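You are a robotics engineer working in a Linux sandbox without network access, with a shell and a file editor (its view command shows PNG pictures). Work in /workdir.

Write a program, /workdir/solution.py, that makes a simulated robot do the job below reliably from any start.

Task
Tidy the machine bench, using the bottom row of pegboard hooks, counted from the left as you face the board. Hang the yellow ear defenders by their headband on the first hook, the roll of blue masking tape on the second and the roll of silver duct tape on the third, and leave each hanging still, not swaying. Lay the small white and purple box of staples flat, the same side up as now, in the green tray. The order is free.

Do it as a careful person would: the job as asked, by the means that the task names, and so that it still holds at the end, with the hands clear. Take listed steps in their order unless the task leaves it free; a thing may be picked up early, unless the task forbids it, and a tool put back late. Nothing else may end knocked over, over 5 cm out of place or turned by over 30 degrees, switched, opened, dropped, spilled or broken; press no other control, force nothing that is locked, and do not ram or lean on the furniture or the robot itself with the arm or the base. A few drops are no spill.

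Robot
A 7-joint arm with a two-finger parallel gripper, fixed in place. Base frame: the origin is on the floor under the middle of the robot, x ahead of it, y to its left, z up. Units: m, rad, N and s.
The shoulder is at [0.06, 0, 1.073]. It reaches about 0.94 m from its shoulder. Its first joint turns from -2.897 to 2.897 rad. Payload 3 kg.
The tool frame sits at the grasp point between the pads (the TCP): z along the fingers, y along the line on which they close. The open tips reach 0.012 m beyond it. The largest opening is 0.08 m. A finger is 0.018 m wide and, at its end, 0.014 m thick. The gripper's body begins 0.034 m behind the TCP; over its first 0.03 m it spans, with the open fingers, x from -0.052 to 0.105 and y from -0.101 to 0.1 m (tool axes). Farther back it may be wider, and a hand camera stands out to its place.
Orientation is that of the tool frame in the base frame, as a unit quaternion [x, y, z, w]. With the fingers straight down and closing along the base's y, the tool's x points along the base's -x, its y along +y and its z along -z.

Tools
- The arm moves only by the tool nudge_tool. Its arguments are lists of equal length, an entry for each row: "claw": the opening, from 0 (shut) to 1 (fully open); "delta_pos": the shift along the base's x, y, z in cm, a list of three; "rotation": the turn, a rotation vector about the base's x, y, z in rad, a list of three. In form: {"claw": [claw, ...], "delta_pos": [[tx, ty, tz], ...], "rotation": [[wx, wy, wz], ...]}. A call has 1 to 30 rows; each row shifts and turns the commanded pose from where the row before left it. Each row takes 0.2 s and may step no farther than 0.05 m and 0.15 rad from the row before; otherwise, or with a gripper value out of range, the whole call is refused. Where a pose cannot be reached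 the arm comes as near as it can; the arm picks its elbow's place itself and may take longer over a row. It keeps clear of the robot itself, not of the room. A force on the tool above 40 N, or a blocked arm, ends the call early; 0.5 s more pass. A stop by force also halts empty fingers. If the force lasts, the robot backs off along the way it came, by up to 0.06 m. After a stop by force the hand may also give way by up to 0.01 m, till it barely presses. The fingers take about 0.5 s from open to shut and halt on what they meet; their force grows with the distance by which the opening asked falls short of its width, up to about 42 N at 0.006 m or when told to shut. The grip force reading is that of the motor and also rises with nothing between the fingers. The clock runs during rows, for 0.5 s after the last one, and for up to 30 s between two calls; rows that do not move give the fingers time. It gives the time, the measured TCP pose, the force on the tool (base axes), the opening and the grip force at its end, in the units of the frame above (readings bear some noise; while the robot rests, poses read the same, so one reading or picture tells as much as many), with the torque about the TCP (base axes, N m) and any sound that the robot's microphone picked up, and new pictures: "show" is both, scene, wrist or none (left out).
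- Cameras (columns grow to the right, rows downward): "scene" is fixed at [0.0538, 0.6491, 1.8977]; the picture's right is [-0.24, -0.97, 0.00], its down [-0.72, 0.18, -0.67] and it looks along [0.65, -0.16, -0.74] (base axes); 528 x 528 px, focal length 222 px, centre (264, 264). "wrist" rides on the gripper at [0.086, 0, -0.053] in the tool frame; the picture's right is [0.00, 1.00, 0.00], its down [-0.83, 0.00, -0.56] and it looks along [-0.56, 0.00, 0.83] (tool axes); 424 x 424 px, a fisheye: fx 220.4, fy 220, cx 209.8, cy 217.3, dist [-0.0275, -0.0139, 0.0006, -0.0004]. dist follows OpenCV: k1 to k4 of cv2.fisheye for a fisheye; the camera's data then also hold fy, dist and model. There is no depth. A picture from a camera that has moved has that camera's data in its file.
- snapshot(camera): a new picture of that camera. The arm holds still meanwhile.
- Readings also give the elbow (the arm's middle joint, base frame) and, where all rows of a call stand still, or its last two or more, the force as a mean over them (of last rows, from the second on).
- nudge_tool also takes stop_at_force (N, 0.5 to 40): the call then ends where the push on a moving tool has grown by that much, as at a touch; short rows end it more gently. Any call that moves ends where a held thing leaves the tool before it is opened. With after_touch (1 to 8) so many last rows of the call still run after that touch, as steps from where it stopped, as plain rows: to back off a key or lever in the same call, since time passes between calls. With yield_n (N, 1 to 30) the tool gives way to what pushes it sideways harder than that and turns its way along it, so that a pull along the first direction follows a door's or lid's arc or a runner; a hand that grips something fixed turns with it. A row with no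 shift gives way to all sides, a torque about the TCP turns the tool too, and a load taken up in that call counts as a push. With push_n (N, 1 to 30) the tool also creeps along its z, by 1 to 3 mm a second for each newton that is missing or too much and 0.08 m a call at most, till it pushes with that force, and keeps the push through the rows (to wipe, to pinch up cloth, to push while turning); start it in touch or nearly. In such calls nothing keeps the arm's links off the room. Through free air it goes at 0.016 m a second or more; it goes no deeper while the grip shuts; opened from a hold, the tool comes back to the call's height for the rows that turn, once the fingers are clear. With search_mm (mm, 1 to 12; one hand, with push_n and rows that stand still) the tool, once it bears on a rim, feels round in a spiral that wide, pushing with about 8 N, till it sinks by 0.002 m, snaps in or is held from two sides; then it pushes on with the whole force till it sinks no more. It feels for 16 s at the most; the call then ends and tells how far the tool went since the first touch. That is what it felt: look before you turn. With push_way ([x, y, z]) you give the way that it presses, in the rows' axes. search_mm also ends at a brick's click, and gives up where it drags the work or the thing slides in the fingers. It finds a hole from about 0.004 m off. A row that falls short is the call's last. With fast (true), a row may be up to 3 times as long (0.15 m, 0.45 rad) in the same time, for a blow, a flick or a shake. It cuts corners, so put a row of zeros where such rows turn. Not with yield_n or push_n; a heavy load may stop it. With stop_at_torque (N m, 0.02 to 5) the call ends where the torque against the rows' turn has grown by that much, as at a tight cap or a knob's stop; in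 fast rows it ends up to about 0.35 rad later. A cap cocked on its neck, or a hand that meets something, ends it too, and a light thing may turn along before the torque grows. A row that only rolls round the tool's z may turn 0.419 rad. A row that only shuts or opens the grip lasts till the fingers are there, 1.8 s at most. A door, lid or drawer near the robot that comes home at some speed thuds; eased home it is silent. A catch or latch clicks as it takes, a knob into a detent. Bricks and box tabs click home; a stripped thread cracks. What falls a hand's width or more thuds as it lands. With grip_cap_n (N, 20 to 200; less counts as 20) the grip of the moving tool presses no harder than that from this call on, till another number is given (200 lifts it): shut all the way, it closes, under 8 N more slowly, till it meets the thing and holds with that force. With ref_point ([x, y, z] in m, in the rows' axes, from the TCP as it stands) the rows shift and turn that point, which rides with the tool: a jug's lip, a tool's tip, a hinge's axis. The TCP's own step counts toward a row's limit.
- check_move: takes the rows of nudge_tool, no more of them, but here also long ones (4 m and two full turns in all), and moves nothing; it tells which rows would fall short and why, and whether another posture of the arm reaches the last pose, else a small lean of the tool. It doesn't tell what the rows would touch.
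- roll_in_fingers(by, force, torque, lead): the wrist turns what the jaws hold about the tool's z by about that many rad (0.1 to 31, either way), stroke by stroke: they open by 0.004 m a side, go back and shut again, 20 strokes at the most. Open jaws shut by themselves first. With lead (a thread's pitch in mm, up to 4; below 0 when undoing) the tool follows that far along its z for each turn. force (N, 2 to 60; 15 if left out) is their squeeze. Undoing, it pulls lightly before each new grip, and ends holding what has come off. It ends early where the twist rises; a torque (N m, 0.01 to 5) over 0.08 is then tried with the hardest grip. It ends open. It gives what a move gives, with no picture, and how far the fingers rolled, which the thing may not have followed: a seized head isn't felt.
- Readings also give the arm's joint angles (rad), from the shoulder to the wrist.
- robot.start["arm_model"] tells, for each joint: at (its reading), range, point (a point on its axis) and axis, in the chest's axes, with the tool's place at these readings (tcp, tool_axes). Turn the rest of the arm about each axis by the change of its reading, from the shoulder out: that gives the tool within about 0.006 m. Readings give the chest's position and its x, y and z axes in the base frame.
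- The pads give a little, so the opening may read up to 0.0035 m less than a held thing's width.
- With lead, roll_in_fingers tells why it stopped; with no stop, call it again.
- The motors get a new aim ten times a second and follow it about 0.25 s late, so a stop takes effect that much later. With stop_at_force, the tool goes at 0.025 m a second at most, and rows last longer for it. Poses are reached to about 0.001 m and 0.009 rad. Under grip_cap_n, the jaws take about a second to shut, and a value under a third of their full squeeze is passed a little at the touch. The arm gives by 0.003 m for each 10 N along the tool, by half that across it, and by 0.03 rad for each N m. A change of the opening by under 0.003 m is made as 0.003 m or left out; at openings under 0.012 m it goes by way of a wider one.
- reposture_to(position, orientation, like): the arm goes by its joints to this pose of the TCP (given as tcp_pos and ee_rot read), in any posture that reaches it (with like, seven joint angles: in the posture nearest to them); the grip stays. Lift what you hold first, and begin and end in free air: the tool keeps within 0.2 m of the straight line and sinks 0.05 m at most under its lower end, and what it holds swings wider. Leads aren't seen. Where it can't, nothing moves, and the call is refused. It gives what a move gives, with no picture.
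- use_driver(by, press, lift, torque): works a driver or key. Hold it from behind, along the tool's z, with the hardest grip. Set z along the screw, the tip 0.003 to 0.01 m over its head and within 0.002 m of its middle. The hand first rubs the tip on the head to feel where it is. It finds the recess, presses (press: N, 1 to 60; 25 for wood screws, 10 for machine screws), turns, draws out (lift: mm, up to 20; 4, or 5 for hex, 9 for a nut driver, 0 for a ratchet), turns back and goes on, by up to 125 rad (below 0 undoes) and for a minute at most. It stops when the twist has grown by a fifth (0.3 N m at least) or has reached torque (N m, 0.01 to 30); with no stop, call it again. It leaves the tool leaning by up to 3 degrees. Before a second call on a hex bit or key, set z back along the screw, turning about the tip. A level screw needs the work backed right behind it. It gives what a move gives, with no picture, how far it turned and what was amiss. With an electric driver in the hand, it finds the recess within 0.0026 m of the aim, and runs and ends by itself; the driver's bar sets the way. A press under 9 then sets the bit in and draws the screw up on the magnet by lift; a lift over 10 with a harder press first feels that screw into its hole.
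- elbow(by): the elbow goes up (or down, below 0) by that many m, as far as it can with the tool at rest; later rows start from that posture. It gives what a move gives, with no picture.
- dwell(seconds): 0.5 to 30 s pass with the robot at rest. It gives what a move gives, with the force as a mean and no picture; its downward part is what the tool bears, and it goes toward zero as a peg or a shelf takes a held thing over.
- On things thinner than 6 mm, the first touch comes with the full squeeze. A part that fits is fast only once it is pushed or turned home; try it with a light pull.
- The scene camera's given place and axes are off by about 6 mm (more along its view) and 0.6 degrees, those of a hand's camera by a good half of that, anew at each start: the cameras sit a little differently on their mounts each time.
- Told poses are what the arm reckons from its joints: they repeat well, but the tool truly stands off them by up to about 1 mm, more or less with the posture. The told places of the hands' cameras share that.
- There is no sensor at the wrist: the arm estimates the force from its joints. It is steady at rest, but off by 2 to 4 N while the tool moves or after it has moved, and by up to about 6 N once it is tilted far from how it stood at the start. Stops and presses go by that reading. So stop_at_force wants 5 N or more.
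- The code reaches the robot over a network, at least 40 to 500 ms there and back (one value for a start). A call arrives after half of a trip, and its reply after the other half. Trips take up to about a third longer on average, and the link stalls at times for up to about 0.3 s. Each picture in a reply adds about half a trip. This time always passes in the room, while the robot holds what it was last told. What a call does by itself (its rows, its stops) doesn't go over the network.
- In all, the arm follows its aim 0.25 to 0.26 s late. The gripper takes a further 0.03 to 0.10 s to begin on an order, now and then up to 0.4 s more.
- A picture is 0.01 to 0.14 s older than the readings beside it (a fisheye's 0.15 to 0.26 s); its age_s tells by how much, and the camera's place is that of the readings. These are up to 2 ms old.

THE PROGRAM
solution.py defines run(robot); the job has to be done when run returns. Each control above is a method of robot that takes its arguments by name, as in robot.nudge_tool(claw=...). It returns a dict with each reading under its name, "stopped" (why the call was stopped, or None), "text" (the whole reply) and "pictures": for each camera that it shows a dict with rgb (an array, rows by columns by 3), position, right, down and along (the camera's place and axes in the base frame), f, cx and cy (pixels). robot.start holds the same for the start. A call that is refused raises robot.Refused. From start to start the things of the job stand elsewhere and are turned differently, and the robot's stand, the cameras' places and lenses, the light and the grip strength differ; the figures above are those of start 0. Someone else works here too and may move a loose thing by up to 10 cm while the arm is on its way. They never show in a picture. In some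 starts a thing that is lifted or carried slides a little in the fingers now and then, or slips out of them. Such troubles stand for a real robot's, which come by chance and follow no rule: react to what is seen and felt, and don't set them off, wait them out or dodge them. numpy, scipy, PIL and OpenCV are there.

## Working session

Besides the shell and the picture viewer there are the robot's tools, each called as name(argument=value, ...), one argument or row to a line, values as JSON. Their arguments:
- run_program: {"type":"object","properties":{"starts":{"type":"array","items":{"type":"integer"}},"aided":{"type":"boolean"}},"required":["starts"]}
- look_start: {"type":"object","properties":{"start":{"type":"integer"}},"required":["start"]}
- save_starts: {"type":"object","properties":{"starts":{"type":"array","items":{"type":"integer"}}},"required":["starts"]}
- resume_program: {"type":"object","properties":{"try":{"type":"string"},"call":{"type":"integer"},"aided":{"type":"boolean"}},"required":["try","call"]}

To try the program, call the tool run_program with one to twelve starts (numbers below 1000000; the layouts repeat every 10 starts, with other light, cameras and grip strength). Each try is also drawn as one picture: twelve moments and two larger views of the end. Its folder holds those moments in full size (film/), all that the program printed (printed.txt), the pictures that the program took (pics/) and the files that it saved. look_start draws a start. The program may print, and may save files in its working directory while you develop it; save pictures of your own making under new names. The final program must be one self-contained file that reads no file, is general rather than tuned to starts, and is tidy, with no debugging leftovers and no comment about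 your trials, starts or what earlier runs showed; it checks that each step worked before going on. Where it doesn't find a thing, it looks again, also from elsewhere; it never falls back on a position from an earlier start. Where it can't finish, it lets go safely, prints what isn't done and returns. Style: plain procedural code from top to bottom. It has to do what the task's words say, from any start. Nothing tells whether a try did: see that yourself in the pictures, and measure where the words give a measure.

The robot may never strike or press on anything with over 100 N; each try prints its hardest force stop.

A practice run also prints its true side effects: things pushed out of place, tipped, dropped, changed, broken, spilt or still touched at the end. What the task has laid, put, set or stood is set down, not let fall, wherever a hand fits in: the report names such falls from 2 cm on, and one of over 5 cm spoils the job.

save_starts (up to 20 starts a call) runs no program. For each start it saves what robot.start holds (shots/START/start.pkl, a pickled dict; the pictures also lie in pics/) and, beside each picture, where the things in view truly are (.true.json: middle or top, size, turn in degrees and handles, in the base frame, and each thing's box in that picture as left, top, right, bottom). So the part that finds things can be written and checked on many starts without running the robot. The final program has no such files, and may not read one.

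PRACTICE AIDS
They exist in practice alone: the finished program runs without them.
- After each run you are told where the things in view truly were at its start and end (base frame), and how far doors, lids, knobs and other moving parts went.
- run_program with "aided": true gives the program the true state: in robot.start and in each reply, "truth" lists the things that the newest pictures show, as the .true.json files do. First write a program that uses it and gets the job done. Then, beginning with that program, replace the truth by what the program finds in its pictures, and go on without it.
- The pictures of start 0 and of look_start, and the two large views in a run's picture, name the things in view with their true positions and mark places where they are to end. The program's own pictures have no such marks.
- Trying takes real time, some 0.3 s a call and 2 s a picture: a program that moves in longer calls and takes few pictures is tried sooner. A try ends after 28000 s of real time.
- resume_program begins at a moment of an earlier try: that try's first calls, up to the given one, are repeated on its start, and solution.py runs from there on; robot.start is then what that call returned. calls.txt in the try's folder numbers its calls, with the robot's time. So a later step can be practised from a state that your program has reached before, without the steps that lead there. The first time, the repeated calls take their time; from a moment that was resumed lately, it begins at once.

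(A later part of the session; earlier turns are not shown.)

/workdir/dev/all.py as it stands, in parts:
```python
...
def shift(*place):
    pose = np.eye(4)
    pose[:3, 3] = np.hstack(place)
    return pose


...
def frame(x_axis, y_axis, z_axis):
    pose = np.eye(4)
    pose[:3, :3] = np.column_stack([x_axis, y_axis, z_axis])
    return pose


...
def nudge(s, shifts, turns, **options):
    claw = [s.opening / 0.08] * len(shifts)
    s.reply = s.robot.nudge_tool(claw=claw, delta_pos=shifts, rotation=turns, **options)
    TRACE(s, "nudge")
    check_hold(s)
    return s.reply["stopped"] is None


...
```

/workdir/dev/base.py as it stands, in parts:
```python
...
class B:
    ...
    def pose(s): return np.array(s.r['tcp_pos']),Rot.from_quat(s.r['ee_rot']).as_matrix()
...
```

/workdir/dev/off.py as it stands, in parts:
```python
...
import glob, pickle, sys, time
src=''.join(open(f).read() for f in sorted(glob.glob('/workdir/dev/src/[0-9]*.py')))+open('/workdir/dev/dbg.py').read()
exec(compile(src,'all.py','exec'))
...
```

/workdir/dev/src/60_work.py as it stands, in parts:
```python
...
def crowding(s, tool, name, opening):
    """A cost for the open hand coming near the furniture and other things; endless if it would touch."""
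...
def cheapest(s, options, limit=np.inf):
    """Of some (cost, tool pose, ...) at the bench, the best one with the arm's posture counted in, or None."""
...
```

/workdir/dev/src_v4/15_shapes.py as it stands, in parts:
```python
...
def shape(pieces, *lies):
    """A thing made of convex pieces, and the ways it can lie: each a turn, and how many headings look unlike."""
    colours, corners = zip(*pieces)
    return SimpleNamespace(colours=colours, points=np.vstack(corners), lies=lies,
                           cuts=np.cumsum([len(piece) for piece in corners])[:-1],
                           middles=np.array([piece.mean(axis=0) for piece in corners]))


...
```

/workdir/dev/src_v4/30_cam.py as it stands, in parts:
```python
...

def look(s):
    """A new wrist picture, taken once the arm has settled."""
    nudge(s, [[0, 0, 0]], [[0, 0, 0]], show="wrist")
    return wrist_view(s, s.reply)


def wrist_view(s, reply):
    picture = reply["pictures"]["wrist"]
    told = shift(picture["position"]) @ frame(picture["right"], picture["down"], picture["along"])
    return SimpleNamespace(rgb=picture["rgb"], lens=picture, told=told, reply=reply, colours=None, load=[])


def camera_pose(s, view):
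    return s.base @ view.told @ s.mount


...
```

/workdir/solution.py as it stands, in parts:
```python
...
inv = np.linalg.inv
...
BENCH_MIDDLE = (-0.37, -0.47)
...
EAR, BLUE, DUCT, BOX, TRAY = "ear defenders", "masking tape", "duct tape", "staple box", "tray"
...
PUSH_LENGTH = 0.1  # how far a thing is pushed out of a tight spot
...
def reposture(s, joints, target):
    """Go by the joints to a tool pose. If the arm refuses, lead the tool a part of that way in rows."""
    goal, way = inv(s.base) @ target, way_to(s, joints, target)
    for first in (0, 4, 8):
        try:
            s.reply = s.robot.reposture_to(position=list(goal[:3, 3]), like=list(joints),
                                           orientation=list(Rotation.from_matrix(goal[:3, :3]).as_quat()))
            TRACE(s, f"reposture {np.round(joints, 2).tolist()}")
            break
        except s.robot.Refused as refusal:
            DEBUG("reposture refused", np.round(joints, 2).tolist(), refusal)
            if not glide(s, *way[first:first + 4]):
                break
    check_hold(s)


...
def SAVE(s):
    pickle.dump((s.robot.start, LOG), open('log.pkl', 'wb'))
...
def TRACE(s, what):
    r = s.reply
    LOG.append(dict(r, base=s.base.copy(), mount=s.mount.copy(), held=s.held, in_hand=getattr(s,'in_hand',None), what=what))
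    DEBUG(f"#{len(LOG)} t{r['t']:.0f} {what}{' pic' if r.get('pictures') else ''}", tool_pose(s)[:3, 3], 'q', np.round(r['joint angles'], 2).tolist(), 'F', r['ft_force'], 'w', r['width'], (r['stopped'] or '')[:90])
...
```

```bash
cd /workdir/dev; cat src/50_find.py
```

```text
# ---------------------------------------------------------------- finding the things

def colours(s, view):
    """For each colour: how well each pixel shows it, and how much better than the pixels round it."""
    if view.colours is None:
        warm, yellow, light = tints(s, view.rgb)
        brown = warm + yellow + 0.25 * np.minimum(light, 0)
        black = ramp(light, -0.7, -1.2) * ramp(brown, 0.4, 0.15) * ramp(warm, -0.2, -0.08)
        shown = {
            "blue": ramp(warm, 0, -0.25) * ramp(yellow, 0.05, -0.2),
            "green": ramp(warm, 0, -0.2) * ramp(yellow, 0.05, 0.25),
            "yellow": ramp(yellow - 1.6 * warm + 0.08 * np.minimum(light + 0.3, 0), 0.04, 0.18) * ramp(warm, 0, 0.05),
            "black": black, "dark": black,  # two names, so that cushions and headband count each by itself
            "purple": ramp(yellow - warm, -0.08, -0.2) * ramp(warm, -0.1, 0),
            "grey": ramp(brown, 0.30, 0.08) * ramp(light, -1.4, -0.9) * ramp(warm, -0.2, -0.08)}
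        seen = view.seen = open_view(s, view)
        around = blur(seen, 12) + 1e-6
        view.colours = {name: (np.float32(layer * seen), np.float32((layer - blur(layer * seen, 12) / around) * seen))
                        for name, layer in shown.items()}
    return view.colours


def paint(thing, pixels, depths, size):
    """A mask for each of a thing's colours, from the pixels of its corners; near pieces cover far ones."""
    names = sorted(set(thing.colours))
    labels = np.zeros(size, np.uint8)
    pieces = np.split(np.int32(16 * np.clip(pixels, -2000, 2000)), thing.cuts)
    for i in np.argsort(-depths):
        cv2.fillConvexPoly(labels, cv2.convexHull(pieces[i]), 1 + names.index(thing.colours[i]), shift=4)
    return {name: np.uint8(labels == 1 + i) for i, name in enumerate(names) if name != "any"}


def masks(s, view, name, pose):
    """Where a thing in this pose would show its colours in a picture."""
    thing = SHAPES[name]
    depths = np.linalg.norm(moved(pose, thing.middles) - camera_pose(s, view)[:3, 3], axis=1)
    return paint(thing, project(s, view, moved(pose, thing.points)), depths, view.rgb.shape[:2])


def halo(mask, width):
    return cv2.dilate(mask, cv2.getStructuringElement(cv2.MORPH_ELLIPSE, (2 * width + 1,) * 2)) - mask


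def likeness(s, views, name, pose):
    """From 0 to 1: do the pictures show the thing's colours inside its outline, and not round it?"""
    sums = {}
    for view in views:
        shown = colours(s, view)
        for colour, mask in masks(s, view, name, pose).items():
            sums[colour] = sums.get(colour, 1e-6) + np.array(
                [(layer * part).sum() for part in (mask, halo(mask, 8)) for layer in (shown[colour][0], view.seen)])
    return np.mean([inside / max(area, 250) - 0.7 * outside / rim for inside, area, outside, rim in sums.values()])


def label_side(s, views, pose):
    """Above zero if the box's purple label is on the broad face towards its z, below if on the other."""
    evidence = 0
    for view in views:
        x, y, z = moved(inv(pose), camera_pose(s, view)[:3, 3])
        face = grid(np.linspace(-0.045, 0.045, 31), np.linspace(-0.019, 0.019, 39), [0.0125 * np.sign(z)])
        pixels = project(s, view, moved(pose, face))
        purple = sample(colours(s, view)["purple"][0], pixels) - 0.03 * sample(view.seen, pixels)
        evidence += purple.mean() * np.sign(z) * max(0, abs(z) - 0.0125) / np.linalg.norm([x, y, z]) ** 3
    return evidence


def shows_purple(s, views, pose):
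    """Whether there is some of the label's purple within the outline of the box in this pose."""
    outlines = [masks(s, view, BOX, pose)["grey"] for view in views]
    purple = sum((colours(s, view)["purple"][0] * outline).sum() for view, outline in zip(views, outlines))
    return purple > 0.02 * sum((view.seen * outline).sum() for view, outline in zip(views, outlines))


def refine(s, views, name, start, freedoms, step=0.006, axes=np.eye(4)):
    """Shift (freedoms 0 to 2) and turn (3 to 5) a thing along some axes until its outline fits the pictures."""
    def fit(trial):
        return sum(cv2.mean(colours(s, view)[colour][1], mask)[0] * cv2.countNonZero(mask)
                   for view in views for colour, mask in masks(s, view, name, trial).items())

    best, pose = fit(start), start
    for _ in range(30):
        before = best
        for freedom in freedoms:
            for change in np.eye(6)[freedom] * [[step], [-step]]:
                way, twist = change.reshape(2, 3) @ axes[:3, :3].T
                trial = shift(pose[:3, 3] + way) @ turn(twist / 0.06) @ shift(-pose[:3, 3]) @ pose
                score = fit(trial)
                if score > best:
                    best, pose = score, trial
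                    break
        step /= 2 if best == before else 1
        if step < 0.0003:
            break
    if name in (BLUE, DUCT):  # a roll's turn about its own axis doesn't show
        pose = pose @ turn(Z, -turn_between(start, pose) @ pose[:3, 2])
    return pose


def lies_free(name, pose):
    """Whether a thing could lie there: over the bench and not sunk into the furniture."""
    (front, _), (_, left) = LEVELS[BENCH_TOP]
    gaps = box_gaps(FURNITURE, moved(pose, [(0, 0, 0), *SHAPES[name].points[::3]])).min(axis=1)
    return pose[0, 3] > front and pose[1, 3] < left and gaps[0] > 0 and np.mean(gaps < -0.008) < 0.15


def settle(s, views, name, guess):
    """The likeness and pose that fit best near a guess; tilted or raised only if that is clearly better."""
    pose = refine(s, views, name, guess, (0, 1, 5))
    score = likeness(s, views, name, pose)
    if 0.2 < score < 0.88 and name != TRAY:
        tilted = refine(s, views, name, pose, range(6))
        tilted_score = likeness(s, views, name, tilted) - 0.05
        score, pose = (tilted_score, tilted) if tilted_score > score else (score, pose)
    DEBUG("  settle", name, pose[:3, 3], "z", pose[:3, 2].round(2), round(np.arctan2(pose[1, 0], pose[0, 0]), 2), round(score, 2))
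    plausible = lies_free(name, pose) and (name != BOX or score > 0.75 or shows_purple(s, views, pose))
    return score * plausible, pose


def guesses(s, views, name, lie, headings, level):
    """The likeliest poses of a thing that lies on a level, by matching its plan with the pictures."""
    thing, rest, cell = SHAPES[name], resting(name, lie, level), 0.004
    xs, ys = (np.arange(low - 0.04, high + 0.04, cell) for low, high in LEVELS[level])
    maps = {}
    for colour in set(thing.colours) - {"any"}:
        height = moved(rest, thing.middles[np.array(thing.colours) == colour])[:, 2].mean()
        pixels = [project(s, view, grid(xs, ys, [height]).reshape(len(xs), len(ys), 3)) for view in views]
        shown = sum(sample(colours(s, view)[colour][0], at) for view, at in zip(views, pixels))
        maps[colour] = shown / np.maximum(sum(sample(view.seen, at) for view, at in zip(views, pixels)), 1)
    half = int(np.linalg.norm(thing.points, axis=1).max() / cell) + 6
    found = []
    for heading in np.arange(headings) * np.pi / 18:
        pose = turn(Z, heading) @ rest
        plan = paint(thing, moved(pose, thing.points)[:, 1::-1] / cell + half,
                     -moved(pose, thing.middles)[:, 2], (2 * half + 1,) * 2)
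        match = sum(cv2.filter2D(maps[colour], -1, mask / mask.sum() - halo(mask, 4) / halo(mask, 4).sum(),
                                 borderType=cv2.BORDER_CONSTANT)
                    for colour, mask in plan.items() if mask.any())[10:-10, 10:-10]
        for _ in range(5):
            i, j = np.unravel_index(np.argmax(match), match.shape)
            found.append((match[i, j], shift(xs[10 + i], ys[10 + j], 0) @ pose))
            match[max(0, i - 12):i + 13, max(0, j - 12):j + 13] = -1
    kept = []
    for score, pose in sorted(found, key=lambda guess: -guess[0]):
        new = all(distance(pose, other) > 0.05 or name == EAR and pose[:3, 1] @ other[:3, 1] < 0.5 for other in kept)
        if score > 0.1 and new and lies_free(name, pose):
            kept.append(pose)
    return kept[:10]


def locate(s, views, name, last_seen=None):
    """The likeness and the pose in which the pictures show a thing lying.

    Away from where it was last seen, it has to show beyond doubt and within a hand's move of there.
    """
    best = (0.0, None) if last_seen is None else settle(s, views, name, last_seen)
    if best[0] < SURE[name]:
        to_beat = 0 if last_seen is None else max(best[0] + 0.15, SURE[name])
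        found = [(likeness(s, views, name, pose), pose) for lie, level in product(SHAPES[name].lies, LEVELS)
                 for pose in guesses(s, views, name, *lie, level)
                 if last_seen is None or distance(pose, last_seen) < 0.14]
        for score, guess in sorted(found, key=lambda guess: -guess[0])[:4]:
            fit = settle(s, views, name, guess) if score > max(0.1, best[0] - 0.25) else best
            best = fit if fit[0] > max(best[0], to_beat) else best
    return best


def survey(s, wanted):
    """Look over the bench and note where the loose things lie; from more places, till the wanted ones are sure."""
    scores = {name: 0.45 for name in [*s.to_do, TRAY]}
    s.places = {name: pose for name, pose in s.places.items() if name not in scores}
    set_fingers(s, 0.08)
    for pitch, spots in VIEWPOINTS:
        views = []
        for pose in (hand_pose(spot, pitch) for spot in spots):
            if plan_travel(s, pose):
                travel(s, pose)
                views.append(look(s))
        for name in [name for name in scores if views and scores[name] < SURE[name]]:
            score, pose = locate(s, views, name)
            if score > scores[name]:
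                scores[name], s.places[name] = score, same_side_up(s, views, pose) if name == BOX else pose
        DEBUG("  survey", {name: round(score, 2) for name, score in scores.items()})
        s.doubtful = {name for name in scores if scores[name] < SURE[name]}
        if not s.doubtful & wanted:
            return


def same_side_up(s, views, pose):
    """The box's pose, turned over if need be so that its z points to the side that was up at first."""
    evidence = label_side(s, views, pose)
    DEBUG("  label", round(evidence, 2))
    if s.undisturbed:
        s.label_up = np.sign(evidence)
    return pose @ turn(X, np.pi) if evidence * s.label_up < 0 else pose


def look_again(s, name):
    """Bring a thing's place up to date from a new picture. Tells how far it has moved."""
    view, before = look(s), s.places.pop(name)
    view.load = [moved(s.in_hand, SHAPES[s.held].points)] if s.held else []
    score, pose = locate(s, [view], name, before)
    if score < 0.45:
        raise RuntimeError(f"lost sight of the {name}")
    s.places[name] = same_side_up(s, [view], pose) if name == BOX else pose
    return np.abs(moved(s.places[name] - before, SHAPES[name].points)).max()


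def check_in_hand(s):
    """See whether the held thing has slid or turned between the pads, and note how it sits now."""
    view, tool = look(s), tool_pose(s)
    start = tool @ s.in_hand
    pose = refine(s, [view], s.held, start, (0, 1, 2, 4), axes=tool)
    before, after = (likeness(s, [view], s.held, trial) for trial in (start, pose))
    DEBUG("  in hand", s.held, np.round([before, after], 2), "shift", (pose - start)[:3, 3] @ tool[:3, :3], "turn", turn_between(start, pose) @ tool[:3, :3])
    if after < 0.35:
        raise RuntimeError(f"the {s.held} does not sit in the fingers as it was taken")
    if after > before + 0.03:
        s.in_hand = inv(tool) @ pose
```

```bash
cd /workdir/dev; cat src/60_work.py src/90_run.py
```

```text
# ---------------------------------------------------------------- taking a thing

DOWN = frame(Y, X, -Z)  # a tool that points along a thing's -z and closes along its x


def lies_right(name, pose):
    """Whether a thing lies well enough to be taken straight to its place."""
    return pose[2, 2] > 0.7 if name == BOX else abs(pose[2, 2]) > 0.6


def box_grip(along, height, tip):
    """Across the box's width, with the camera towards its x and tipped up."""
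    return turn(Z, -np.pi / 2) @ shift(0, along, height) @ DOWN @ turn(Y, tip)


def carrying_grips(s, name):
    """The ways to take a thing to its place: a cost, the tool's pose in the thing's frame, the width held."""
    if name == BOX:  # best with the camera tipped up, clear of the tray's rim
        return [((45 * along) ** 2 + 200 * (height - 0.005) + cost + 4 * (along > 0 >= tip),
                 turn(Z, spin) @ box_grip(along, height, tip), 0.039)
                for spin in (0, np.pi) for along in (0, -0.015, 0.015, -0.03, 0.03) for height in (0.005, 0.01)
                for tip, cost in ((0.17, 0), (0.33, 0.3), (0, 0.4), (0.5, 0.8), (-0.2, 1.5))]
    if name == EAR:  # by one cup, so that the headband stays free
        grips = [(roll, shift(0.038 * side, 0.02, 0.016) @ DOWN @ turn(Z, roll))
                 for side in (1, -1) for roll in (0, np.pi)]
        return [(cost + 0.5 * best_spin(s, name, inv(grip))[0], grip, 0.05) for cost, grip in grips]
    # A roll is taken by its wall. A little tipped, the wrist need not pass through its straight posture on the way
    # up. Tipped more, the hand reaches nearer to the robot, though it may then have to take a new grip.
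    radius, height, width = (0.047, 0.004, 0.018) if name == BLUE else (0.0478, 0.017, 0.0195)
    grips = [(8 * tip * (tip > 0.3), shift(radius * side, 0, height) @ DOWN @ turn(Y, tip))
             for side in (1, -1) for tip in [0.28] * (name == DUCT) + [0, 0.45, 0.68]]
    grips = [(cost + min(6, 0.5 * best_spin(s, name, inv(grip))[0]), grip) for cost, grip in grips]
    return [(cost, turn(Z, spin) @ grip, width) for cost, grip in grips for spin in np.arange(24) * np.pi / 12]


def righting_grips(pose):
    """The ways to take the box when it has tumbled, best at one end and steeply tipped; in the same form."""
    grips, on_end = [], abs(pose[2, 0]) > 0.7
    for quarter in range(4):
        width, top = (0.024, 0.013) if quarter % 2 else (0.039, 0.007)
        for spin in (0, np.pi):
            face = turn(X, quarter * np.pi / 2) @ turn(Z, spin)
            for cost, along, tip in ((0, -0.03, 0.75), (1, -0.034, 0.55), (12, 0, 0.17), (13, -0.03, 0.17)):
                grips.append((cost + 8 * (on_end and quarter > 0), face @ box_grip(along, top, tip), width))
    return [grip for grip in grips if points_down(pose @ grip[1])]


def crowding(s, tool, name, opening):
    """A cost for the open hand coming near the furniture and other things; endless if it would touch."""
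    hand = np.vstack([moved(pose, hand_points(opening)) for pose in way_down(tool)])
    others = [moved(inv(tool) @ pose, SHAPES[other].points) for other, pose in s.places.items() if other != name]
    gaps = np.r_[[box_gaps(hand_boxes(opening), points).min() for points in others],
                 box_gaps(FURNITURE, hand).min(axis=0)]
    if gaps.min() < 0 or hand[:, 2].min() < BENCH_TOP + 0.001:
        return np.inf
    tried = sum(distance(tool, old) < 0.02 and np.linalg.norm(turn_between(tool, old)) < 0.4 for old in s.blocked)
    return np.sum(np.maximum(0.045 / (gaps + 0.003) - 1.2, 0)) + 4 * tried


def way_down(tool):
    """Tool poses that lead to one at the bench: high up and clear of the shelf and the borer, then just over it."""
    farthest = np.interp(tool[1, 3], [-0.78, -0.70], [-0.50, -0.22])
    return shift(min(0, farthest - tool[0, 3]), 0, 0.15) @ tool, tool @ shift(0, 0, -0.055), tool


def room_round(s, name, pose):
    """How far a thing in this pose would lie from the furniture and the other things, seen from above."""
    outline = moved(pose, SHAPES[name].points[::7])
    gaps = [cdist(outline[:, :2], moved(place, SHAPES[other].points[::5])[:, :2]).min()
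            for other, place in s.places.items() if other != name]
    return min([box_gaps(FURNITURE, outline * [1, 1, 0] + BENCH_TOP * Z).min(), *gaps])


def push_ways(s, name):
    """The ways to push a thing to open bench, with their costs and the best first; broadside if it stands on edge."""
    pose, ways = s.places[name], []
    for heading in np.arange(16) * np.pi / 8:
        way = moved(turn(Z, heading), X)
        rooms = [room_round(s, name, shift(length * way) @ pose) for length in np.linspace(0, PUSH_LENGTH, 5)]
        if min(rooms) > min(rooms[0], 0.01) - 0.002:
            cost = 20 * np.linalg.norm((pose[:3, 3] + PUSH_LENGTH * way)[:2] - BENCH_MIDDLE)
            ways.append((cost + 60 * max(0, 0.06 - rooms[-1]) + 8 * (np.hypot(*pose[:2, 2]) - abs(way @ pose[:3, 2])), way))
    return sorted(ways, key=lambda way: way[0])


def pushing_poses(outline, tool, way):
    """The poses on a line through a tool pose from which the shut fingertips are first to meet an outline."""
    backs = np.arange(-0.05, 0.15, 0.008)
    points = moved(inv(tool), outline) + backs[:, None, None] * (way @ tool[:3, :3])
    gaps = box_gaps(hand_boxes(0), points.reshape(-1, 3)).reshape(len(backs), len(outline), -1).min(axis=1)
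    return [shift(-back * way) @ tool for back, here, ahead in zip(backs[2:], gaps[2:], gaps)
            if here.min() > 0.005 and ahead[0] < 0 < ahead[2:].min()]


def pushes(s, name):
    """The ways to push a thing with shut fingers: a cost, the tool's pose, no opening and the tool's shift."""
    outline, options = moved(s.places[name], SHAPES[name].points), []
    bottom, top = outline[:, 2].min(), outline[:, 2].max()
    heights = np.arange(bottom + 0.02, top, 0.02)[-2 if top - bottom > 0.09 else 0:]  # a tall thing is to tip over
    for cost, way in push_ways(s, name):
        push = (PUSH_LENGTH + 0.01) * way
        for aside, height in product([0, -0.02, 0.02, -0.04, 0.04, -0.08, 0.08], heights):
            place = s.places[name][:2, 3] + aside * np.cross(Z, way)[:2]
            for pitch, roll in product([0, 0.35, 0.7, -0.4, -0.75], np.arange(8) * np.pi / 4):
                for tool in pushing_poses(outline, hand_pose([*place, height], pitch, 0, roll), way):
                    tight = max(crowding(s, pose, name, 0) for pose in (tool, shift(push) @ tool))
                    options.append((12 + cost + tight + 50 * abs(aside) + abs(pitch), tool, 0, push))
        if sum(option[0] < 20 + cost for option in options) > 50:
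            break
    return options


def cheapest(s, options, limit=np.inf):
    """Of some (cost, tool pose, ...) at the bench, the best one with the arm's posture counted in, or None."""
    best = None
    for option in sorted(options, key=lambda option: option[0]):
        cost, tool = option[:2]
        if cost >= limit:
            break
        twist = np.linalg.norm(turn_between(tool_pose(s), tool))
        cost += posture_for(s, *way_down(tool))[0] + (0.3 if s.held else 0.1) * twist
        limit, best = (cost, option[1:]) if cost < limit else (limit, best)
    DEBUG("  cheapest", round(limit, 2), best and ("tool x", best[0][:3, 0], "z", best[0][:3, 2], "at", best[0][:3, 3], best[1:]))
    return best


def choose_approach(s, name):
    """The tool's pose in a thing's frame and the fingers' opening; and a push, where there is no good grip."""
    if name != BOX and s.places[name][2, 2] < 0:
        s.places[name] = s.places[name] @ turn(Y, np.pi)  # both sides are alike
    pose = s.places[name]
    grips = carrying_grips(s, name) if lies_right(name, pose) else righting_grips(pose) if name == BOX else []
    options = [(cost + crowding(s, pose @ grip, name, width + SLACK[name]), pose @ grip, width + SLACK[name], None)
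               for cost, grip, width in grips]
    best = cheapest(s, options, 14) or cheapest(s, options + pushes(s, name))
    if best is None:
        raise RuntimeError(f"there is no room for the hand at the {name}")
    return inv(pose) @ best[0], *best[1:]


def approach(s, name):
    """Bring the fingers to a thing, looking again on the way in case it has been moved.

    Returns the push that is planned from there, if any.
    """
    for _ in range(5):
        grip, opening, push = choose_approach(s, name)
        travel(s, *way_down(s.places[name] @ grip))
        set_fingers(s, opening)
        if look_again(s, name) > 0.012:
            continue
        high, low, _ = way_down(s.places[name] @ grip)
        clear = glide(s, low, touch=8)
        level_view = low[2, 0] < -0.45  # there a pale thing can't be told from the walls behind it
        if not clear or level_view or look_again(s, name) < 0.012:
            break
        glide(s, high, step=0.02)
        look_again(s, name)
    else:
        raise RuntimeError(f"the {name} was not seen twice in one place")
    _, low, tool = way_down(s.places[name] @ grip)
    if clear:
        glide(s, low, tool, touch=8)
    if distance(tool_pose(s), tool) > 0.005:
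        s.blocked.append(tool)
        raise RuntimeError(f"the hand met something on its way to the {name}")
    return push


def push_along(s, name, push):
    """Shift the tool, and with it the thing before the fingers, and rise."""
    tool = tool_pose(s)
    del s.places[name]
    if not glide(s, shift(push) @ tool, touch=12):
        s.blocked.append(tool)
    high, low, clear = way_down(shift(-0.06 * push) @ tool_pose(s))
    glide(s, clear, low, high, step=0.015)


def pick_up(s, name):
    """Shut the fingers on the thing between them and lift it."""
    tool, opening = tool_pose(s), s.opening
    set_fingers(s, 0)
    if abs(s.reply["width"] + SLACK[name] - opening) > 0.006:
        s.blocked.append(tool)
        set_fingers(s, opening)
        raise RuntimeError(f"could not take hold of the {name}")
    s.taken_from = s.places.pop(name)
    s.held, s.in_hand = name, inv(tool) @ s.taken_from
    if not glide(s, *way_down(tool)[1::-1], step=0.015):
        raise RuntimeError(f"the {name} could not be lifted")


def let_go(s, gap):
    """Open the fingers by a little more than what they hold."""
    s.held = None
    set_fingers(s, min(0.08, s.reply["width"] + gap))


# ---------------------------------------------------------------- hanging a thing up

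def hanging_pose(s, name):
    out, under = SEAT[name]
    return shift(s.hooks[name] - out * X - under * Z) @ frame(-Y, Z, -X)


def way_onto_hook(s, name, in_hand, spin):
    """Tool poses for a held thing: before its hook, in over the tip, and just over and under its seat."""
    seated = hanging_pose(s, name) @ turn(Z, spin) @ inv(in_hand)
    aside = 0.005 * np.sign(seated[1, 3] - s.hooks[name][1])  # keeps the inner finger from the hook
    return (shift(SEAT[name][0] - 0.16, aside, 0.034) @ seated, shift(-0.003, aside, 0.034) @ seated,
            shift(0, 0, 0.012) @ seated, shift(0, 0, -0.012) @ seated)


def best_spin(s, name, in_hand):
    """The cost of hanging a thing so held, and its turn about the hook: a roll is held at its left or right."""
    side = np.arctan2(*inv(in_hand)[1::-1, 3])
    best = (np.inf, 0)
    for off in [0] if name == EAR else [0, 0.3, -0.3]:
        for spin in [0] if name == EAR else [off - side, off - side + np.pi]:
            way = way_onto_hook(s, name, in_hand, spin)
            gap = box_gaps(FURNITURE, moved(way[-1], hand_points(0.04))).min()
            if best[0] > 0.7 and gap > 0.003 and abs(in_hand[2, 2]) > 0.85:
                best = min(best, (posture_for(s, *way)[0] + abs(off) + 150 * max(0, 0.015 - gap), spin))
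    return best


def hang(s, name):
    """Thread the held thing over its hook, lower it until the hook bears it, let go and draw back.

    False, with the thing still held, if that can't be done with this grip.
    """
    cost, spin = best_spin(s, name, s.in_hand)
    if cost == np.inf:
        return False
    place = (tool_pose(s) @ s.in_hand)[:3, 3]
    above_middle = np.clip(place, (-0.42, -0.52, 1.28), (-0.33, -0.38, 1.28))
    if not glide(s, shift(above_middle - place) @ tool_pose(s), step=0.02):
        raise RuntimeError(f"the {name} could not be lifted")
    for _ in range(4):
        travel(s, *way_onto_hook(s, name, s.in_hand, spin))
        check_in_hand(s)
        before, inside, over, under = way_onto_hook(s, name, s.in_hand, spin)
        if glide(s, before) and glide(s, inside, over, touch=8) and not glide(s, under, step=0.003, touch=5):
            break
        glide(s, inside, before, step=0.015)
    else:
        raise RuntimeError(f"could not get the {name} onto the hook")
    DEBUG("  seated", (tool_pose(s) @ s.in_hand)[:3, 3] - hanging_pose(s, name)[:3, 3])
    let_go(s, 0.014)
    glide(s, tool_pose(s) @ shift(0, 0, -0.05), step=0.008)
    glide(s, shift(-0.22 - tool_pose(s)[0, 3], 0, 0) @ tool_pose(s))
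    wait_till_still(s, name)
    return True


def seen_on_hook(s, name, hunch):
    """The pose in which a new picture shows a thing on its hook, or None."""
    view = look(s)
    pose = refine(s, [view], name, hunch, range(6) if name == EAR else (0, 1, 2, 5), step=0.004)
    score = likeness(s, [view], name, pose)
    DEBUG("  hanging", name, round(score, 2), (pose - hanging_pose(s, name))[:3, 3], turn_between(hanging_pose(s, name), pose))
    return pose if score > 0.4 and distance(pose, hanging_pose(s, name)) < 0.035 else None


def wait_till_still(s, name):
    """Watch a thing on its hook until it no longer sways."""
    for _ in range(8):
        seen = [hanging_pose(s, name)]
        for _ in range(3):
            seen.append(seen_on_hook(s, name, seen[-1]))
            if seen[-1] is None:
                raise RuntimeError(f"the {name} did not stay on the hook")
        if np.ptp([pose[1, 3] for pose in seen[1:]]) < 0.0008:
            return
        s.reply = s.robot.dwell(seconds=8)
    raise RuntimeError(f"the {name} does not come to rest")


# ---------------------------------------------------------------- setting a thing down

def set_down(s, tool, gap):
    """Lower the held thing until it is borne at about the given tool pose, let go and rise."""
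    high, low, _ = way_down(tool)
    travel(s, high, low, tool)
    borne = (glide(s, low, shift(0, 0, 0.012) @ tool, touch=8)
             and not glide(s, shift(0, 0, -0.015) @ tool, step=0.003, touch=5))
    DEBUG("  set down", borne, tool_pose(s)[:3, 3] - tool[:3, 3])
    if borne:
        let_go(s, gap)
    else:
        s.blocked.append(tool)
    glide(s, tool_pose(s) @ shift(0, 0, -0.045), high, step=0.015)
    return borne


def place_in_tray(s):
    """The tool pose for laying the box flat on the tray's floor that leaves the most room, or None."""
    tools = [s.places[TRAY] @ shift(place) @ turn(Z, heading) @ inv(s.in_hand)
             for heading in (0, -0.3, 0.3, np.pi, np.pi - 0.3, np.pi + 0.3)
             for place in grid([0, -0.012, 0.012, -0.024, 0.024], [0, -0.018, 0.018], [-0.0195])]
    off_middle = [(inv(s.places[TRAY]) @ tool @ s.in_hand)[0, 3] for tool in tools]
    best = cheapest(s, [(crowding(s, tool, BOX, 0.055) + (50 * off) ** 2, tool) for tool, off in zip(tools, off_middle)])
    return best and best[0]


def lay_in_tray(s):
    """Lay the held box in the tray. False, with the box still held, if that can't be done with this grip."""
    checked = False
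    for _ in range(8):
        tool = place_in_tray(s)
        if tool is None:
            break
        if not checked:
            travel(s, *way_down(tool))
            check_in_hand(s)
            checked = look_again(s, TRAY) < 0.02
        elif set_down(s, tool, SLACK[BOX]):
            s.places[BOX] = tool @ s.in_hand
            look_again(s, TRAY)
            look_again(s, BOX)
            if not lies_in_tray(s):
                raise RuntimeError("the staple box does not lie flat in the tray")
            return True
        else:
            checked = False
    return False


def lies_in_tray(s):
    pose = inv(s.places[TRAY]) @ s.places[BOX]
    return pose[2, 2] > 0.97 and np.all(np.abs(moved(pose, SHAPES[BOX].points)) < [0.105, 0.155, 0.045])


def lay_ready(s, name):
    """Put the held thing down in the bench's middle for a new grip, as it should lie or a step nearer to that."""
    check_in_hand(s)
    lies, options = [(0, SHAPES[name].lies[0][0])], []
    if name == BOX:
        lies += [(10, ON_END), (10, inv(ON_END))] + [(20, turn(X, k * np.pi / 2)) for k in (1, 2, 3)]
    places = grid([-0.26, -0.33, -0.40, -0.47], [-0.36, -0.43, -0.50, -0.57], np.arange(8) * np.pi / 4)
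    for (cost, lie), (x, y, heading) in product(lies, places):
        pose = shift(x, y, 0) @ turn(Z, heading) @ resting(name, lie, BENCH_TOP)
        tool, room = pose @ inv(s.in_hand), min(0.1, room_round(s, name, pose))
        if points_down(tool) and room > 0.015:
            if name == BOX:
                next_tool = pose @ (box_grip(0, 0.005, 0.17) if cost == 0 else righting_grips(pose)[0][1])
                cost += min(8, posture_for(s, *way_down(next_tool))[0] + crowding(s, next_tool, BOX, 0.055))
            options.append((cost + 40 * (0.1 - room) + crowding(s, tool, name, 0.07), tool))
    best = cheapest(s, options)
    if best is None or not set_down(s, best[0], 0.025 if name == BOX else SLACK[name]):
        raise RuntimeError(f"could not put the {name} down for a new grip")
# ---------------------------------------------------------------- the job

def put_away(s, name):
    """Take a thing to its place. One that has tumbled or lies in a tight spot is laid better first."""
    wanted = {name, TRAY} if name == BOX else {name}
    for _ in range(6):
        if wanted - set(s.places) or wanted & s.doubtful:
            survey(s, wanted)
        if wanted - set(s.places):
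            raise RuntimeError(f"could not find the {' and the '.join(wanted - set(s.places))}")
        push = approach(s, name)
        if push is not None:
            push_along(s, name, push)
            continue
        pick_up(s, name)
        if lies_right(name, s.taken_from) and (lay_in_tray(s) if name == BOX else hang(s, name)):
            return
        lay_ready(s, name)
    raise RuntimeError(f"the {name} could not be laid ready")


def back_off(s):
    """After trouble: back away, and put down what is still held where it was taken from."""
    here = tool_pose(s)
    here = here @ shift(0, 0, -np.clip(0.985 - here[2, 3], 0, 0.07) if points_down(here) else -0.05)
    glide(s, here, shift(min(0, -0.22 - here[0, 3]), 0, max(0, 1.06 - here[2, 3])) @ here, step=0.015)
    if s.held:
        high, low, tool = way_down(s.taken_from @ inv(s.in_hand))
        travel(s, high, low, tool)
        glide(s, low, shift(0, 0, -0.03) @ tool, step=0.005, touch=6)
        let_go(s, 0.02)
        glide(s, low, high, step=0.015)


def check_hooks(s):
    """Look along the hooks: what hangs there is done, and what does not is still to do."""
    travel(s, hand_pose((-0.30, -0.32, 1.47), 1.0))
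    for name in SEAT:
        hangs = seen_on_hook(s, name, hanging_pose(s, name)) is not None
        if hangs and name in s.to_do:
            wait_till_still(s, name)
            s.to_do.remove(name)
        elif not hangs and name not in s.to_do:
            s.to_do.append(name)


def run(robot):
    s = SimpleNamespace(robot=robot, reply=robot.start, base=np.eye(4), mount=np.eye(4), knows_room=False,
                        opening=0.08, held=None, places={}, doubtful=set(), blocked=[], undisturbed=True, label_up=1,
                        to_do=[EAR, DUCT, BLUE, BOX])
    s.white = np.median(robot.start["pictures"]["wrist"]["rgb"][388:408, 170:250].reshape(-1, 3), axis=0) + 2
    try:
        s.hooks = find_hooks(s)
    except (RuntimeError, robot.Refused) as trouble:
        print(f"Nothing is done: {trouble}.")
        return
    failures = dict.fromkeys(s.to_do, 0)
    while s.to_do and min(failures[name] for name in s.to_do) < 12:
        name = min(s.to_do, key=lambda name: failures[name] // 3)
        try:
            if not s.undisturbed and not s.places:
                back_off(s)
                if name in SEAT:
                    check_hooks(s)
            if name in s.to_do:
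                put_away(s, name)
                s.to_do.remove(name)
                DEBUG("DONE", name)
            if not s.to_do:
                check_hooks(s)
        except (RuntimeError, robot.Refused) as trouble:
            print(f"Trouble: {trouble}.")
            DEBUG("TROUBLE", trouble)
            failures[name] += 1
            s.undisturbed, s.places = False, {}
    for _ in range(3 if s.to_do else 0):
        try:
            back_off(s)
            break
        except (RuntimeError, robot.Refused) as trouble:
            print(f"Trouble: {trouble}.")
    SAVE(s)
    print("Not done: " + ", ".join(s.to_do) + "." if s.to_do else "All is done.")
```

```bash
cd /workdir; ls; ls tries 2>/dev/null | tail -20; cat dev/seg.sh dev/summ.sh; cat dev/story.py | head -50
```

```text
dev
pics
runs
shots
solution.py
start0
#!/bin/bash
# seg.sh RUN from to [width]
awk "/^#$2 /,/^#$3 /" /workdir/runs/$1/debug.txt | sed 's/np.float[0-9]*//g; s/array//g; s/ q \[[^]]*\]//; s/ F \[[^]]*\]//; s/reposture \[[^]]*\]/rep/; s/  */ /g' | grep -v -E '^ route . gap [0-9]' | cut -c1-${4:-170}
#!/bin/bash
# short digest of runs matching a pattern
for d in /workdir/runs/$1; do echo "== $(basename $d) refused $(grep -c refused $d/debug.txt) routes $(grep -E '^  route' $d/debug.txt | awk '{printf $2}') neg $(grep -E '^  route.*gap -' $d/debug.txt | awk '{printf $4" "}')"; grep -E "$2" $d/debug.txt | cut -c1-${3:-150}; done
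# per run: the events, with true poses at each survey
from tr import *
import re
for d in sorted(glob.glob('/workdir/runs/'+sys.argv[1])):
    print('==',d.split('/')[-1])
    s,log=loadrun(d.split('/')[-1]); s.base=log[-1]['base']; n=0; last={}
    for line in open(d+'/debug.txt'):
        m=re.match(r'#(\d+)',line)
        if m:
            n=int(m[1])
            for t in log[n-1].get('truth',[]) if log[n-1].get('pictures') else []:
                if t['name'] in NAMES and 'centre' in t and t['centre'][2]<1.0 and NAMES[t['name']] not in (TRAY,log[n-1]['held']):
                    c=moved(s.base,t['centre']); key=(t['tilt'],*c.round(2))
                    o=last.get(t['name'])
                    if o is not None and (abs(o[0]-key[0])>5 or np.abs(np.subtract(o[1:],key[1:])).max()>0.015): print('    true',n,t['name'],c.round(3),'tilt',t['tilt'])
                    last[t['name']]=key
            if 'passed its limit' in line: print('  ',line.strip()[:200])
        elif re.search(r'SCATTERED|TROUBLE|DONE|scatter trouble|cheapest.*array\(\[.*\]\)\)\)$|survey.*: (np.float\d+\()?0\.[0-5]',line) : print('  ',n,re.sub(r'np.float\d+|array','',line.strip())[:170])
```

```bash
cd /workdir; ls runs | tail -8; ls runs/024_start84; cd dev; ./seg.sh 024_start84 170 186 220; awk "/^#175 /,/^#184 /" /workdir/runs/024_start84/debug.txt | cut -c1-220 | grep '^#'
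```

```text
022_start70
022_start71
022_start74
023_start25
024_start80
024_start83
024_start84
024_start86
calls.txt
debug.txt
film
film.png
log.pkl
pics
printed.txt
solution.py
#170 t366 nudge pic [-0.0876 -0.4182 0.9572] w 0.0553 
 settle staple box [-0.0762 -0.4196 0.8925] z [0. 0. 1.] 2.96 0.81
 label 7.77
#171 t369 nudge [-0.076 -0.4203 0.9022] w 0.0553 
#172 t371 nudge [-0.0762 -0.4201 0.902 ] w 0.0398 
#173 t374 nudge [-0.2203 -0.4204 1.0513] w 0.0398 
 cheapest 8.49 ('tool x', ([-0.9316, -0.3025, -0.2017]), 'z', ([ 0.1918, 0.0624, -0.9794]), 'at', ([-0.4611, -0.7991, 0.9502]), ())
 route 1 gap -0.011
#174 t382 nudge [-0.4877 -0.7092 1.1182] w 0.0398 
#175 t385 nudge [-0.5002 -0.7994 1.1 ] w 0.0398 
#176 t386 nudge pic [-0.5004 -0.7997 1.1002] w 0.0398 
 in hand staple box [0.73 0.8 ] shift [-0. 0.0004 0.0022] turn [-0. 0.075 -0. ]
#177 t387 nudge pic [-0.5004 -0.7997 1.1002] w 0.0398 
 settle tray [-0.4861 -0.812 0.96 ] z [0. 0. 1.] -0.0 0.98
 cheapest 12.77 ('tool x', ([-0.9616, -0.0014, -0.2745]), 'z', ([ 0.2745, 0.0005, -0.9616]), 'at', ([-0.4631, -0.795 , 0.9524]), ())
#178 t391 nudge [-0.4993 -0.7947 1.1026] w 0.0398 
#179 t397 nudge [-0.4635 -0.7949 0.9647] w 0.0398 
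#180 t399 nudge [-0.4634 -0.7953 0.9534] w 0.0398 stopped in row 6: the force on the tool changed by as much as was asked; the commanded pos
 set down True [-0.0003 -0.0003 0.001 ]
#181 t401 nudge [-0.4632 -0.7953 0.9536] w 0.0558 
#182 t404 nudge [-0.5001 -0.7948 1.1024] w 0.0558 
#183 t405 nudge pic [-0.5 -0.7949 1.1022] w 0.0558 
 settle tray [-0.4899 -0.8124 0.96 ] z [0. 0. 1.] 0.01 0.92
#184 t406 nudge pic [-0.5001 -0.7949 1.1022] w 0.0558 
 settle staple box [-0.4625 -0.7948 0.9405] z [0. 0. 1.] -3.14 0.95
 label 3.42
DONE staple box
#185 t408 rep [-0.4887 -0.7069 1.1198] w 0.0558 
#186 t411 rep [-0.2998 -0.3193 1.4696] w 0.0558 
#175 t385 nudge [-0.5002 -0.7994  1.1   ] q [-0.19, -0.48, -0.59, 2.44, -0.1, 1.0, -1.01] F [0.0, -0.6, -2.9] w 0.0398 
#176 t386 nudge pic [-0.5004 -0.7997  1.1002] q [-0.19, -0.48, -0.59, 2.44, -0.1, 1.01, -1.01] F [-0.4, -1.1, -3.1] w 0.0398 
#177 t387 nudge pic [-0.5004 -0.7997  1.1002] q [-0.19, -0.48, -0.59, 2.44, -0.1, 1.01, -1.01] F [-0.4, -1.1, -3.1] w 0.0398 
#178 t391 nudge [-0.4993 -0.7947  1.1026] q [-0.28, -0.53, -0.5, 2.52, -0.08, 0.89, -0.7] F [0.2, -1.0, -3.0] w 0.0398 
#179 t397 nudge [-0.4635 -0.7949  0.9647] q [-0.09, -0.19, -0.66, 2.62, 0.18, 0.48, -0.9] F [-2.1, -0.9, -2.0] w 0.0398 
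#180 t399 nudge [-0.4634 -0.7953  0.9534] q [-0.07, -0.16, -0.67, 2.62, 0.22, 0.45, -0.94] F [-1.4, -0.1, -1.7] w 0.0398 stopped in row 6: the force on the tool changed by as much as was asked; the commanded pos
#181 t401 nudge [-0.4632 -0.7953  0.9536] q [-0.07, -0.16, -0.67, 2.63, 0.21, 0.44, -0.93] F [-0.8, -0.1, -0.7] w 0.0558 
#182 t404 nudge [-0.5001 -0.7948  1.1024] q [-0.28, -0.53, -0.51, 2.52, -0.07, 0.89, -0.71] F [-0.6, -1.1, -1.3] w 0.0558 
#183 t405 nudge pic [-0.5    -0.7949  1.1022] q [-0.28, -0.53, -0.51, 2.52, -0.07, 0.89, -0.71] F [-0.8, -1.0, -1.1] w 0.0558 
#184 t406 nudge pic [-0.5001 -0.7949  1.1022] q [-0.28, -0.53, -0.51, 2.52, -0.07, 0.89, -0.71] F [-0.8, -1.0, -1.2] w 0.0558 
```

```bash
cd /workdir/dev; python - <<'EOF'
import re
p='src/60_work.py'; t=open(p).read()
t=t.replace('''            cost = 20 * np.linalg.norm((pose[:3, 3] + PUSH_LENGTH * way)[:2] - BENCH_MIDDLE)
            ways.append((cost + 60 * max(0, 0.06 - rooms[-1]) + 8 * (np.hypot(*pose[:2, 2]) - abs(way @ pose[:3, 2])), way))
''','''            off_middle = np.linalg.norm((pose[:3, 3] + PUSH_LENGTH * way)[:2] - BENCH_MIDDLE)
            edgeways = np.hypot(*pose[:2, 2]) - abs(way @ pose[:3, 2])
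            ways.append((20 * off_middle + 60 * max(0, 0.06 - rooms[-1]) + 8 * edgeways, way))
''')
t=t.replace('''    off_middle = [(inv(s.places[TRAY]) @ tool @ s.in_hand)[0, 3] for tool in tools]
    best = cheapest(s, [(crowding(s, tool, BOX, 0.055) + (50 * off) ** 2, tool) for tool, off in zip(tools, off_middle)])
''','''    offsets = [(inv(s.places[TRAY]) @ tool @ s.in_hand)[0, 3] for tool in tools]
    best = cheapest(s, [(crowding(s, tool, BOX, 0.055) + (50 * off) ** 2, tool) for tool, off in zip(tools, offsets)])
''')
if not t.endswith('\n\n\n'): t=t.rstrip('\n')+'\n\n\n'
open(p,'w').write(t)
EOF
cat > final.py <<'EOF'
# build the final file: the sources without the dev hooks; then lint it
import ast, glob, re, sys, builtins
text = ''.join(open(p).read().rstrip('\n') + '\n\n\n' for p in sorted(glob.glob('/workdir/dev/src/[0-9]*.py'))).rstrip('\n') + '\n'
drop = set()
for node in ast.walk(ast.parse(text)):
    if isinstance(node, ast.Expr) and isinstance(node.value, ast.Call) and getattr(node.value.func, 'id', '') in ('DEBUG', 'TRACE', 'SAVE'):
        drop |= set(range(node.lineno, node.end_lineno + 1))
text = ''.join(l for i, l in enumerate(text.splitlines(True), 1) if i not in drop).replace(' as refusal:', ':')
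tree = ast.parse(text)
for i, l in enumerate(text.splitlines(), 1):
    if len(l) > 120 or l != l.rstrip(): print('long/trailing', i, len(l), l)
assert not re.search(r'DEBUG|TRACE|SAVE|truth|open\(|pickle', text)
loads = [n.id for n in ast.walk(tree) if isinstance(n, ast.Name) and isinstance(n.ctx, ast.Load)]
top = set()
for n in tree.body:
    if isinstance(n, ast.FunctionDef): top.add(n.name)
    elif isinstance(n, ast.Assign): top |= {m.id for t in n.targets for m in ast.walk(t) if isinstance(m, ast.Name)}
    elif isinstance(n, (ast.Import, ast.ImportFrom)): top |= {(a.asname or a.name) for a in n.names}
print('unused globals', sorted(top - set(loads) - {'run'}))
for f in tree.body:
    if isinstance(f, ast.FunctionDef):
        st = {n.id for n in ast.walk(f) if isinstance(n, ast.Name) and isinstance(n.ctx, ast.Store)} | {a.arg for n in ast.walk(f) if isinstance(n, ast.arguments) for a in n.args + [x for x in (n.vararg, n.kwarg) if x]}
        st |= {n.name for n in ast.walk(f) if isinstance(n, (ast.FunctionDef, ast.ExceptHandler)) and n.name and n is not f}
        ld = {n.id for n in ast.walk(f) if isinstance(n, ast.Name) and isinstance(n.ctx, ast.Load)}
        if st - ld - {'_'}: print('unused in', f.name, st - ld - {'_'})
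        if ld - st - top - set(dir(builtins)): print('UNDEFINED in', f.name, ld - st - top - set(dir(builtins)))
        if st & top: print('shadows in', f.name, st & top)
open(sys.argv[1] if len(sys.argv) > 1 else '/workdir/solution.py', 'w').write(text)
print(len(text.splitlines()), 'lines')
EOF
python final.py; grep -n -B3 -A1 '^# ------' ../solution.py | head -80
```

```text
unused globals []
shadows in shape {'colours'}
UNDEFINED in glide {'step', 'touch'}
unused in wrist_view {'s'}
1297 lines
60-PUSH_LENGTH = 0.1  # how far a thing is pushed out of a tight spot
61-
62-
63:# ---------------------------------------------------------------- geometry
64-
--
107-    return shift(place) @ turn(Z, heading) @ turn(Y, -pitch) @ frame(-X, Y, -Z) @ turn(Z, roll)
108-
109-
110:# ---------------------------------------------------------------- the things
111-
--
159-    return shift(0, 0, level - moved(lie, SHAPES[name].points)[:, 2].min()) @ lie
160-
161-
162:# ---------------------------------------------------------------- the arm and its clearance
163-
--
274-    return np.min(gaps - np.minimum(np.minimum(*margins), 0.045))
275-
276-
277:# ---------------------------------------------------------------- moving
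278-
--
380-            raise RuntimeError(f"the arm was stopped on its way: {s.reply['stopped']}")
381-
382-
383:# ---------------------------------------------------------------- pictures
384-
--
463-    return np.clip((values - zero) / (one - zero), 0, 1)
464-
465-
466:# ---------------------------------------------------------------- the pegboard and its hooks
467-
--
648-    raise RuntimeError("the hooks were not found")
649-
650-
651:# ---------------------------------------------------------------- finding the things
652-
--
864-        s.in_hand = inv(tool) @ pose
865-
866-
867:# ---------------------------------------------------------------- taking a thing
868-
--
1063-    set_fingers(s, min(0.08, s.reply["width"] + gap))
1064-
1065-
1066:# ---------------------------------------------------------------- hanging a thing up
1067-
--
1141-    raise RuntimeError(f"the {name} does not come to rest")
1142-
1143-
1144:# ---------------------------------------------------------------- setting a thing down
1145-
--
1215-        raise RuntimeError(f"could not put the {name} down for a new grip")
1216-
1217-
1218:# ---------------------------------------------------------------- the job
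1219-
```

```bash
cd /workdir/dev; python - <<'EOF'
p='src/30_cam.py'; t=open(p).read()
old=t[t.index('def look(s):'):t.index('def camera_pose')]
new='''def look(s):
    """A new wrist picture, taken once the arm has settled."""
    nudge(s, [[0, 0, 0]], [[0, 0, 0]], show="wrist")
    picture = s.reply["pictures"]["wrist"]
    told = shift(picture["position"]) @ frame(picture["right"], picture["down"], picture["along"])
    return SimpleNamespace(rgb=picture["rgb"], lens=picture, told=told, reply=s.reply, colours=None, load=[])


'''
t=t.replace(old,new); open(p,'w').write(t)
p='src/15_shapes.py'; t=open(p).read()
t=t.replace('''    colours, corners = zip(*pieces)
    return SimpleNamespace(colours=colours,''','''    names, corners = zip(*pieces)
    return SimpleNamespace(colours=names,''')
open(p,'w').write(t)
open('dbg.py','a').write('''def wrist_view(s, reply):
    picture = reply["pictures"]["wrist"]
    told = shift(picture["position"]) @ frame(picture["right"], picture["down"], picture["along"])
    return SimpleNamespace(rgb=picture["rgb"], lens=picture, told=told, reply=reply, colours=None, load=[])
''')
EOF
tail -8 dbg.py | cut -c1-100; sed -i 's/for a in n.args + /for a in n.args + n.kwonlyargs + /' final.py; python final.py; cp -r src src_v5; cd ..; python -c "import solution"; rm -rf __pycache__
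```

```text
def TRACE(s, what):
    r = s.reply
    LOG.append(dict(r, base=s.base.copy(), mount=s.mount.copy(), held=s.held, in_hand=getattr(s,'in_
    DEBUG(f"#{len(LOG)} t{r['t']:.0f} {what}{' pic' if r.get('pictures') else ''}", tool_pose(s)[:3,
def wrist_view(s, reply):
    picture = reply["pictures"]["wrist"]
    told = shift(picture["position"]) @ frame(picture["right"], picture["down"], picture["along"])
    return SimpleNamespace(rgb=picture["rgb"], lens=picture, told=told, reply=reply, colours=None, l
unused globals []
1293 lines
```

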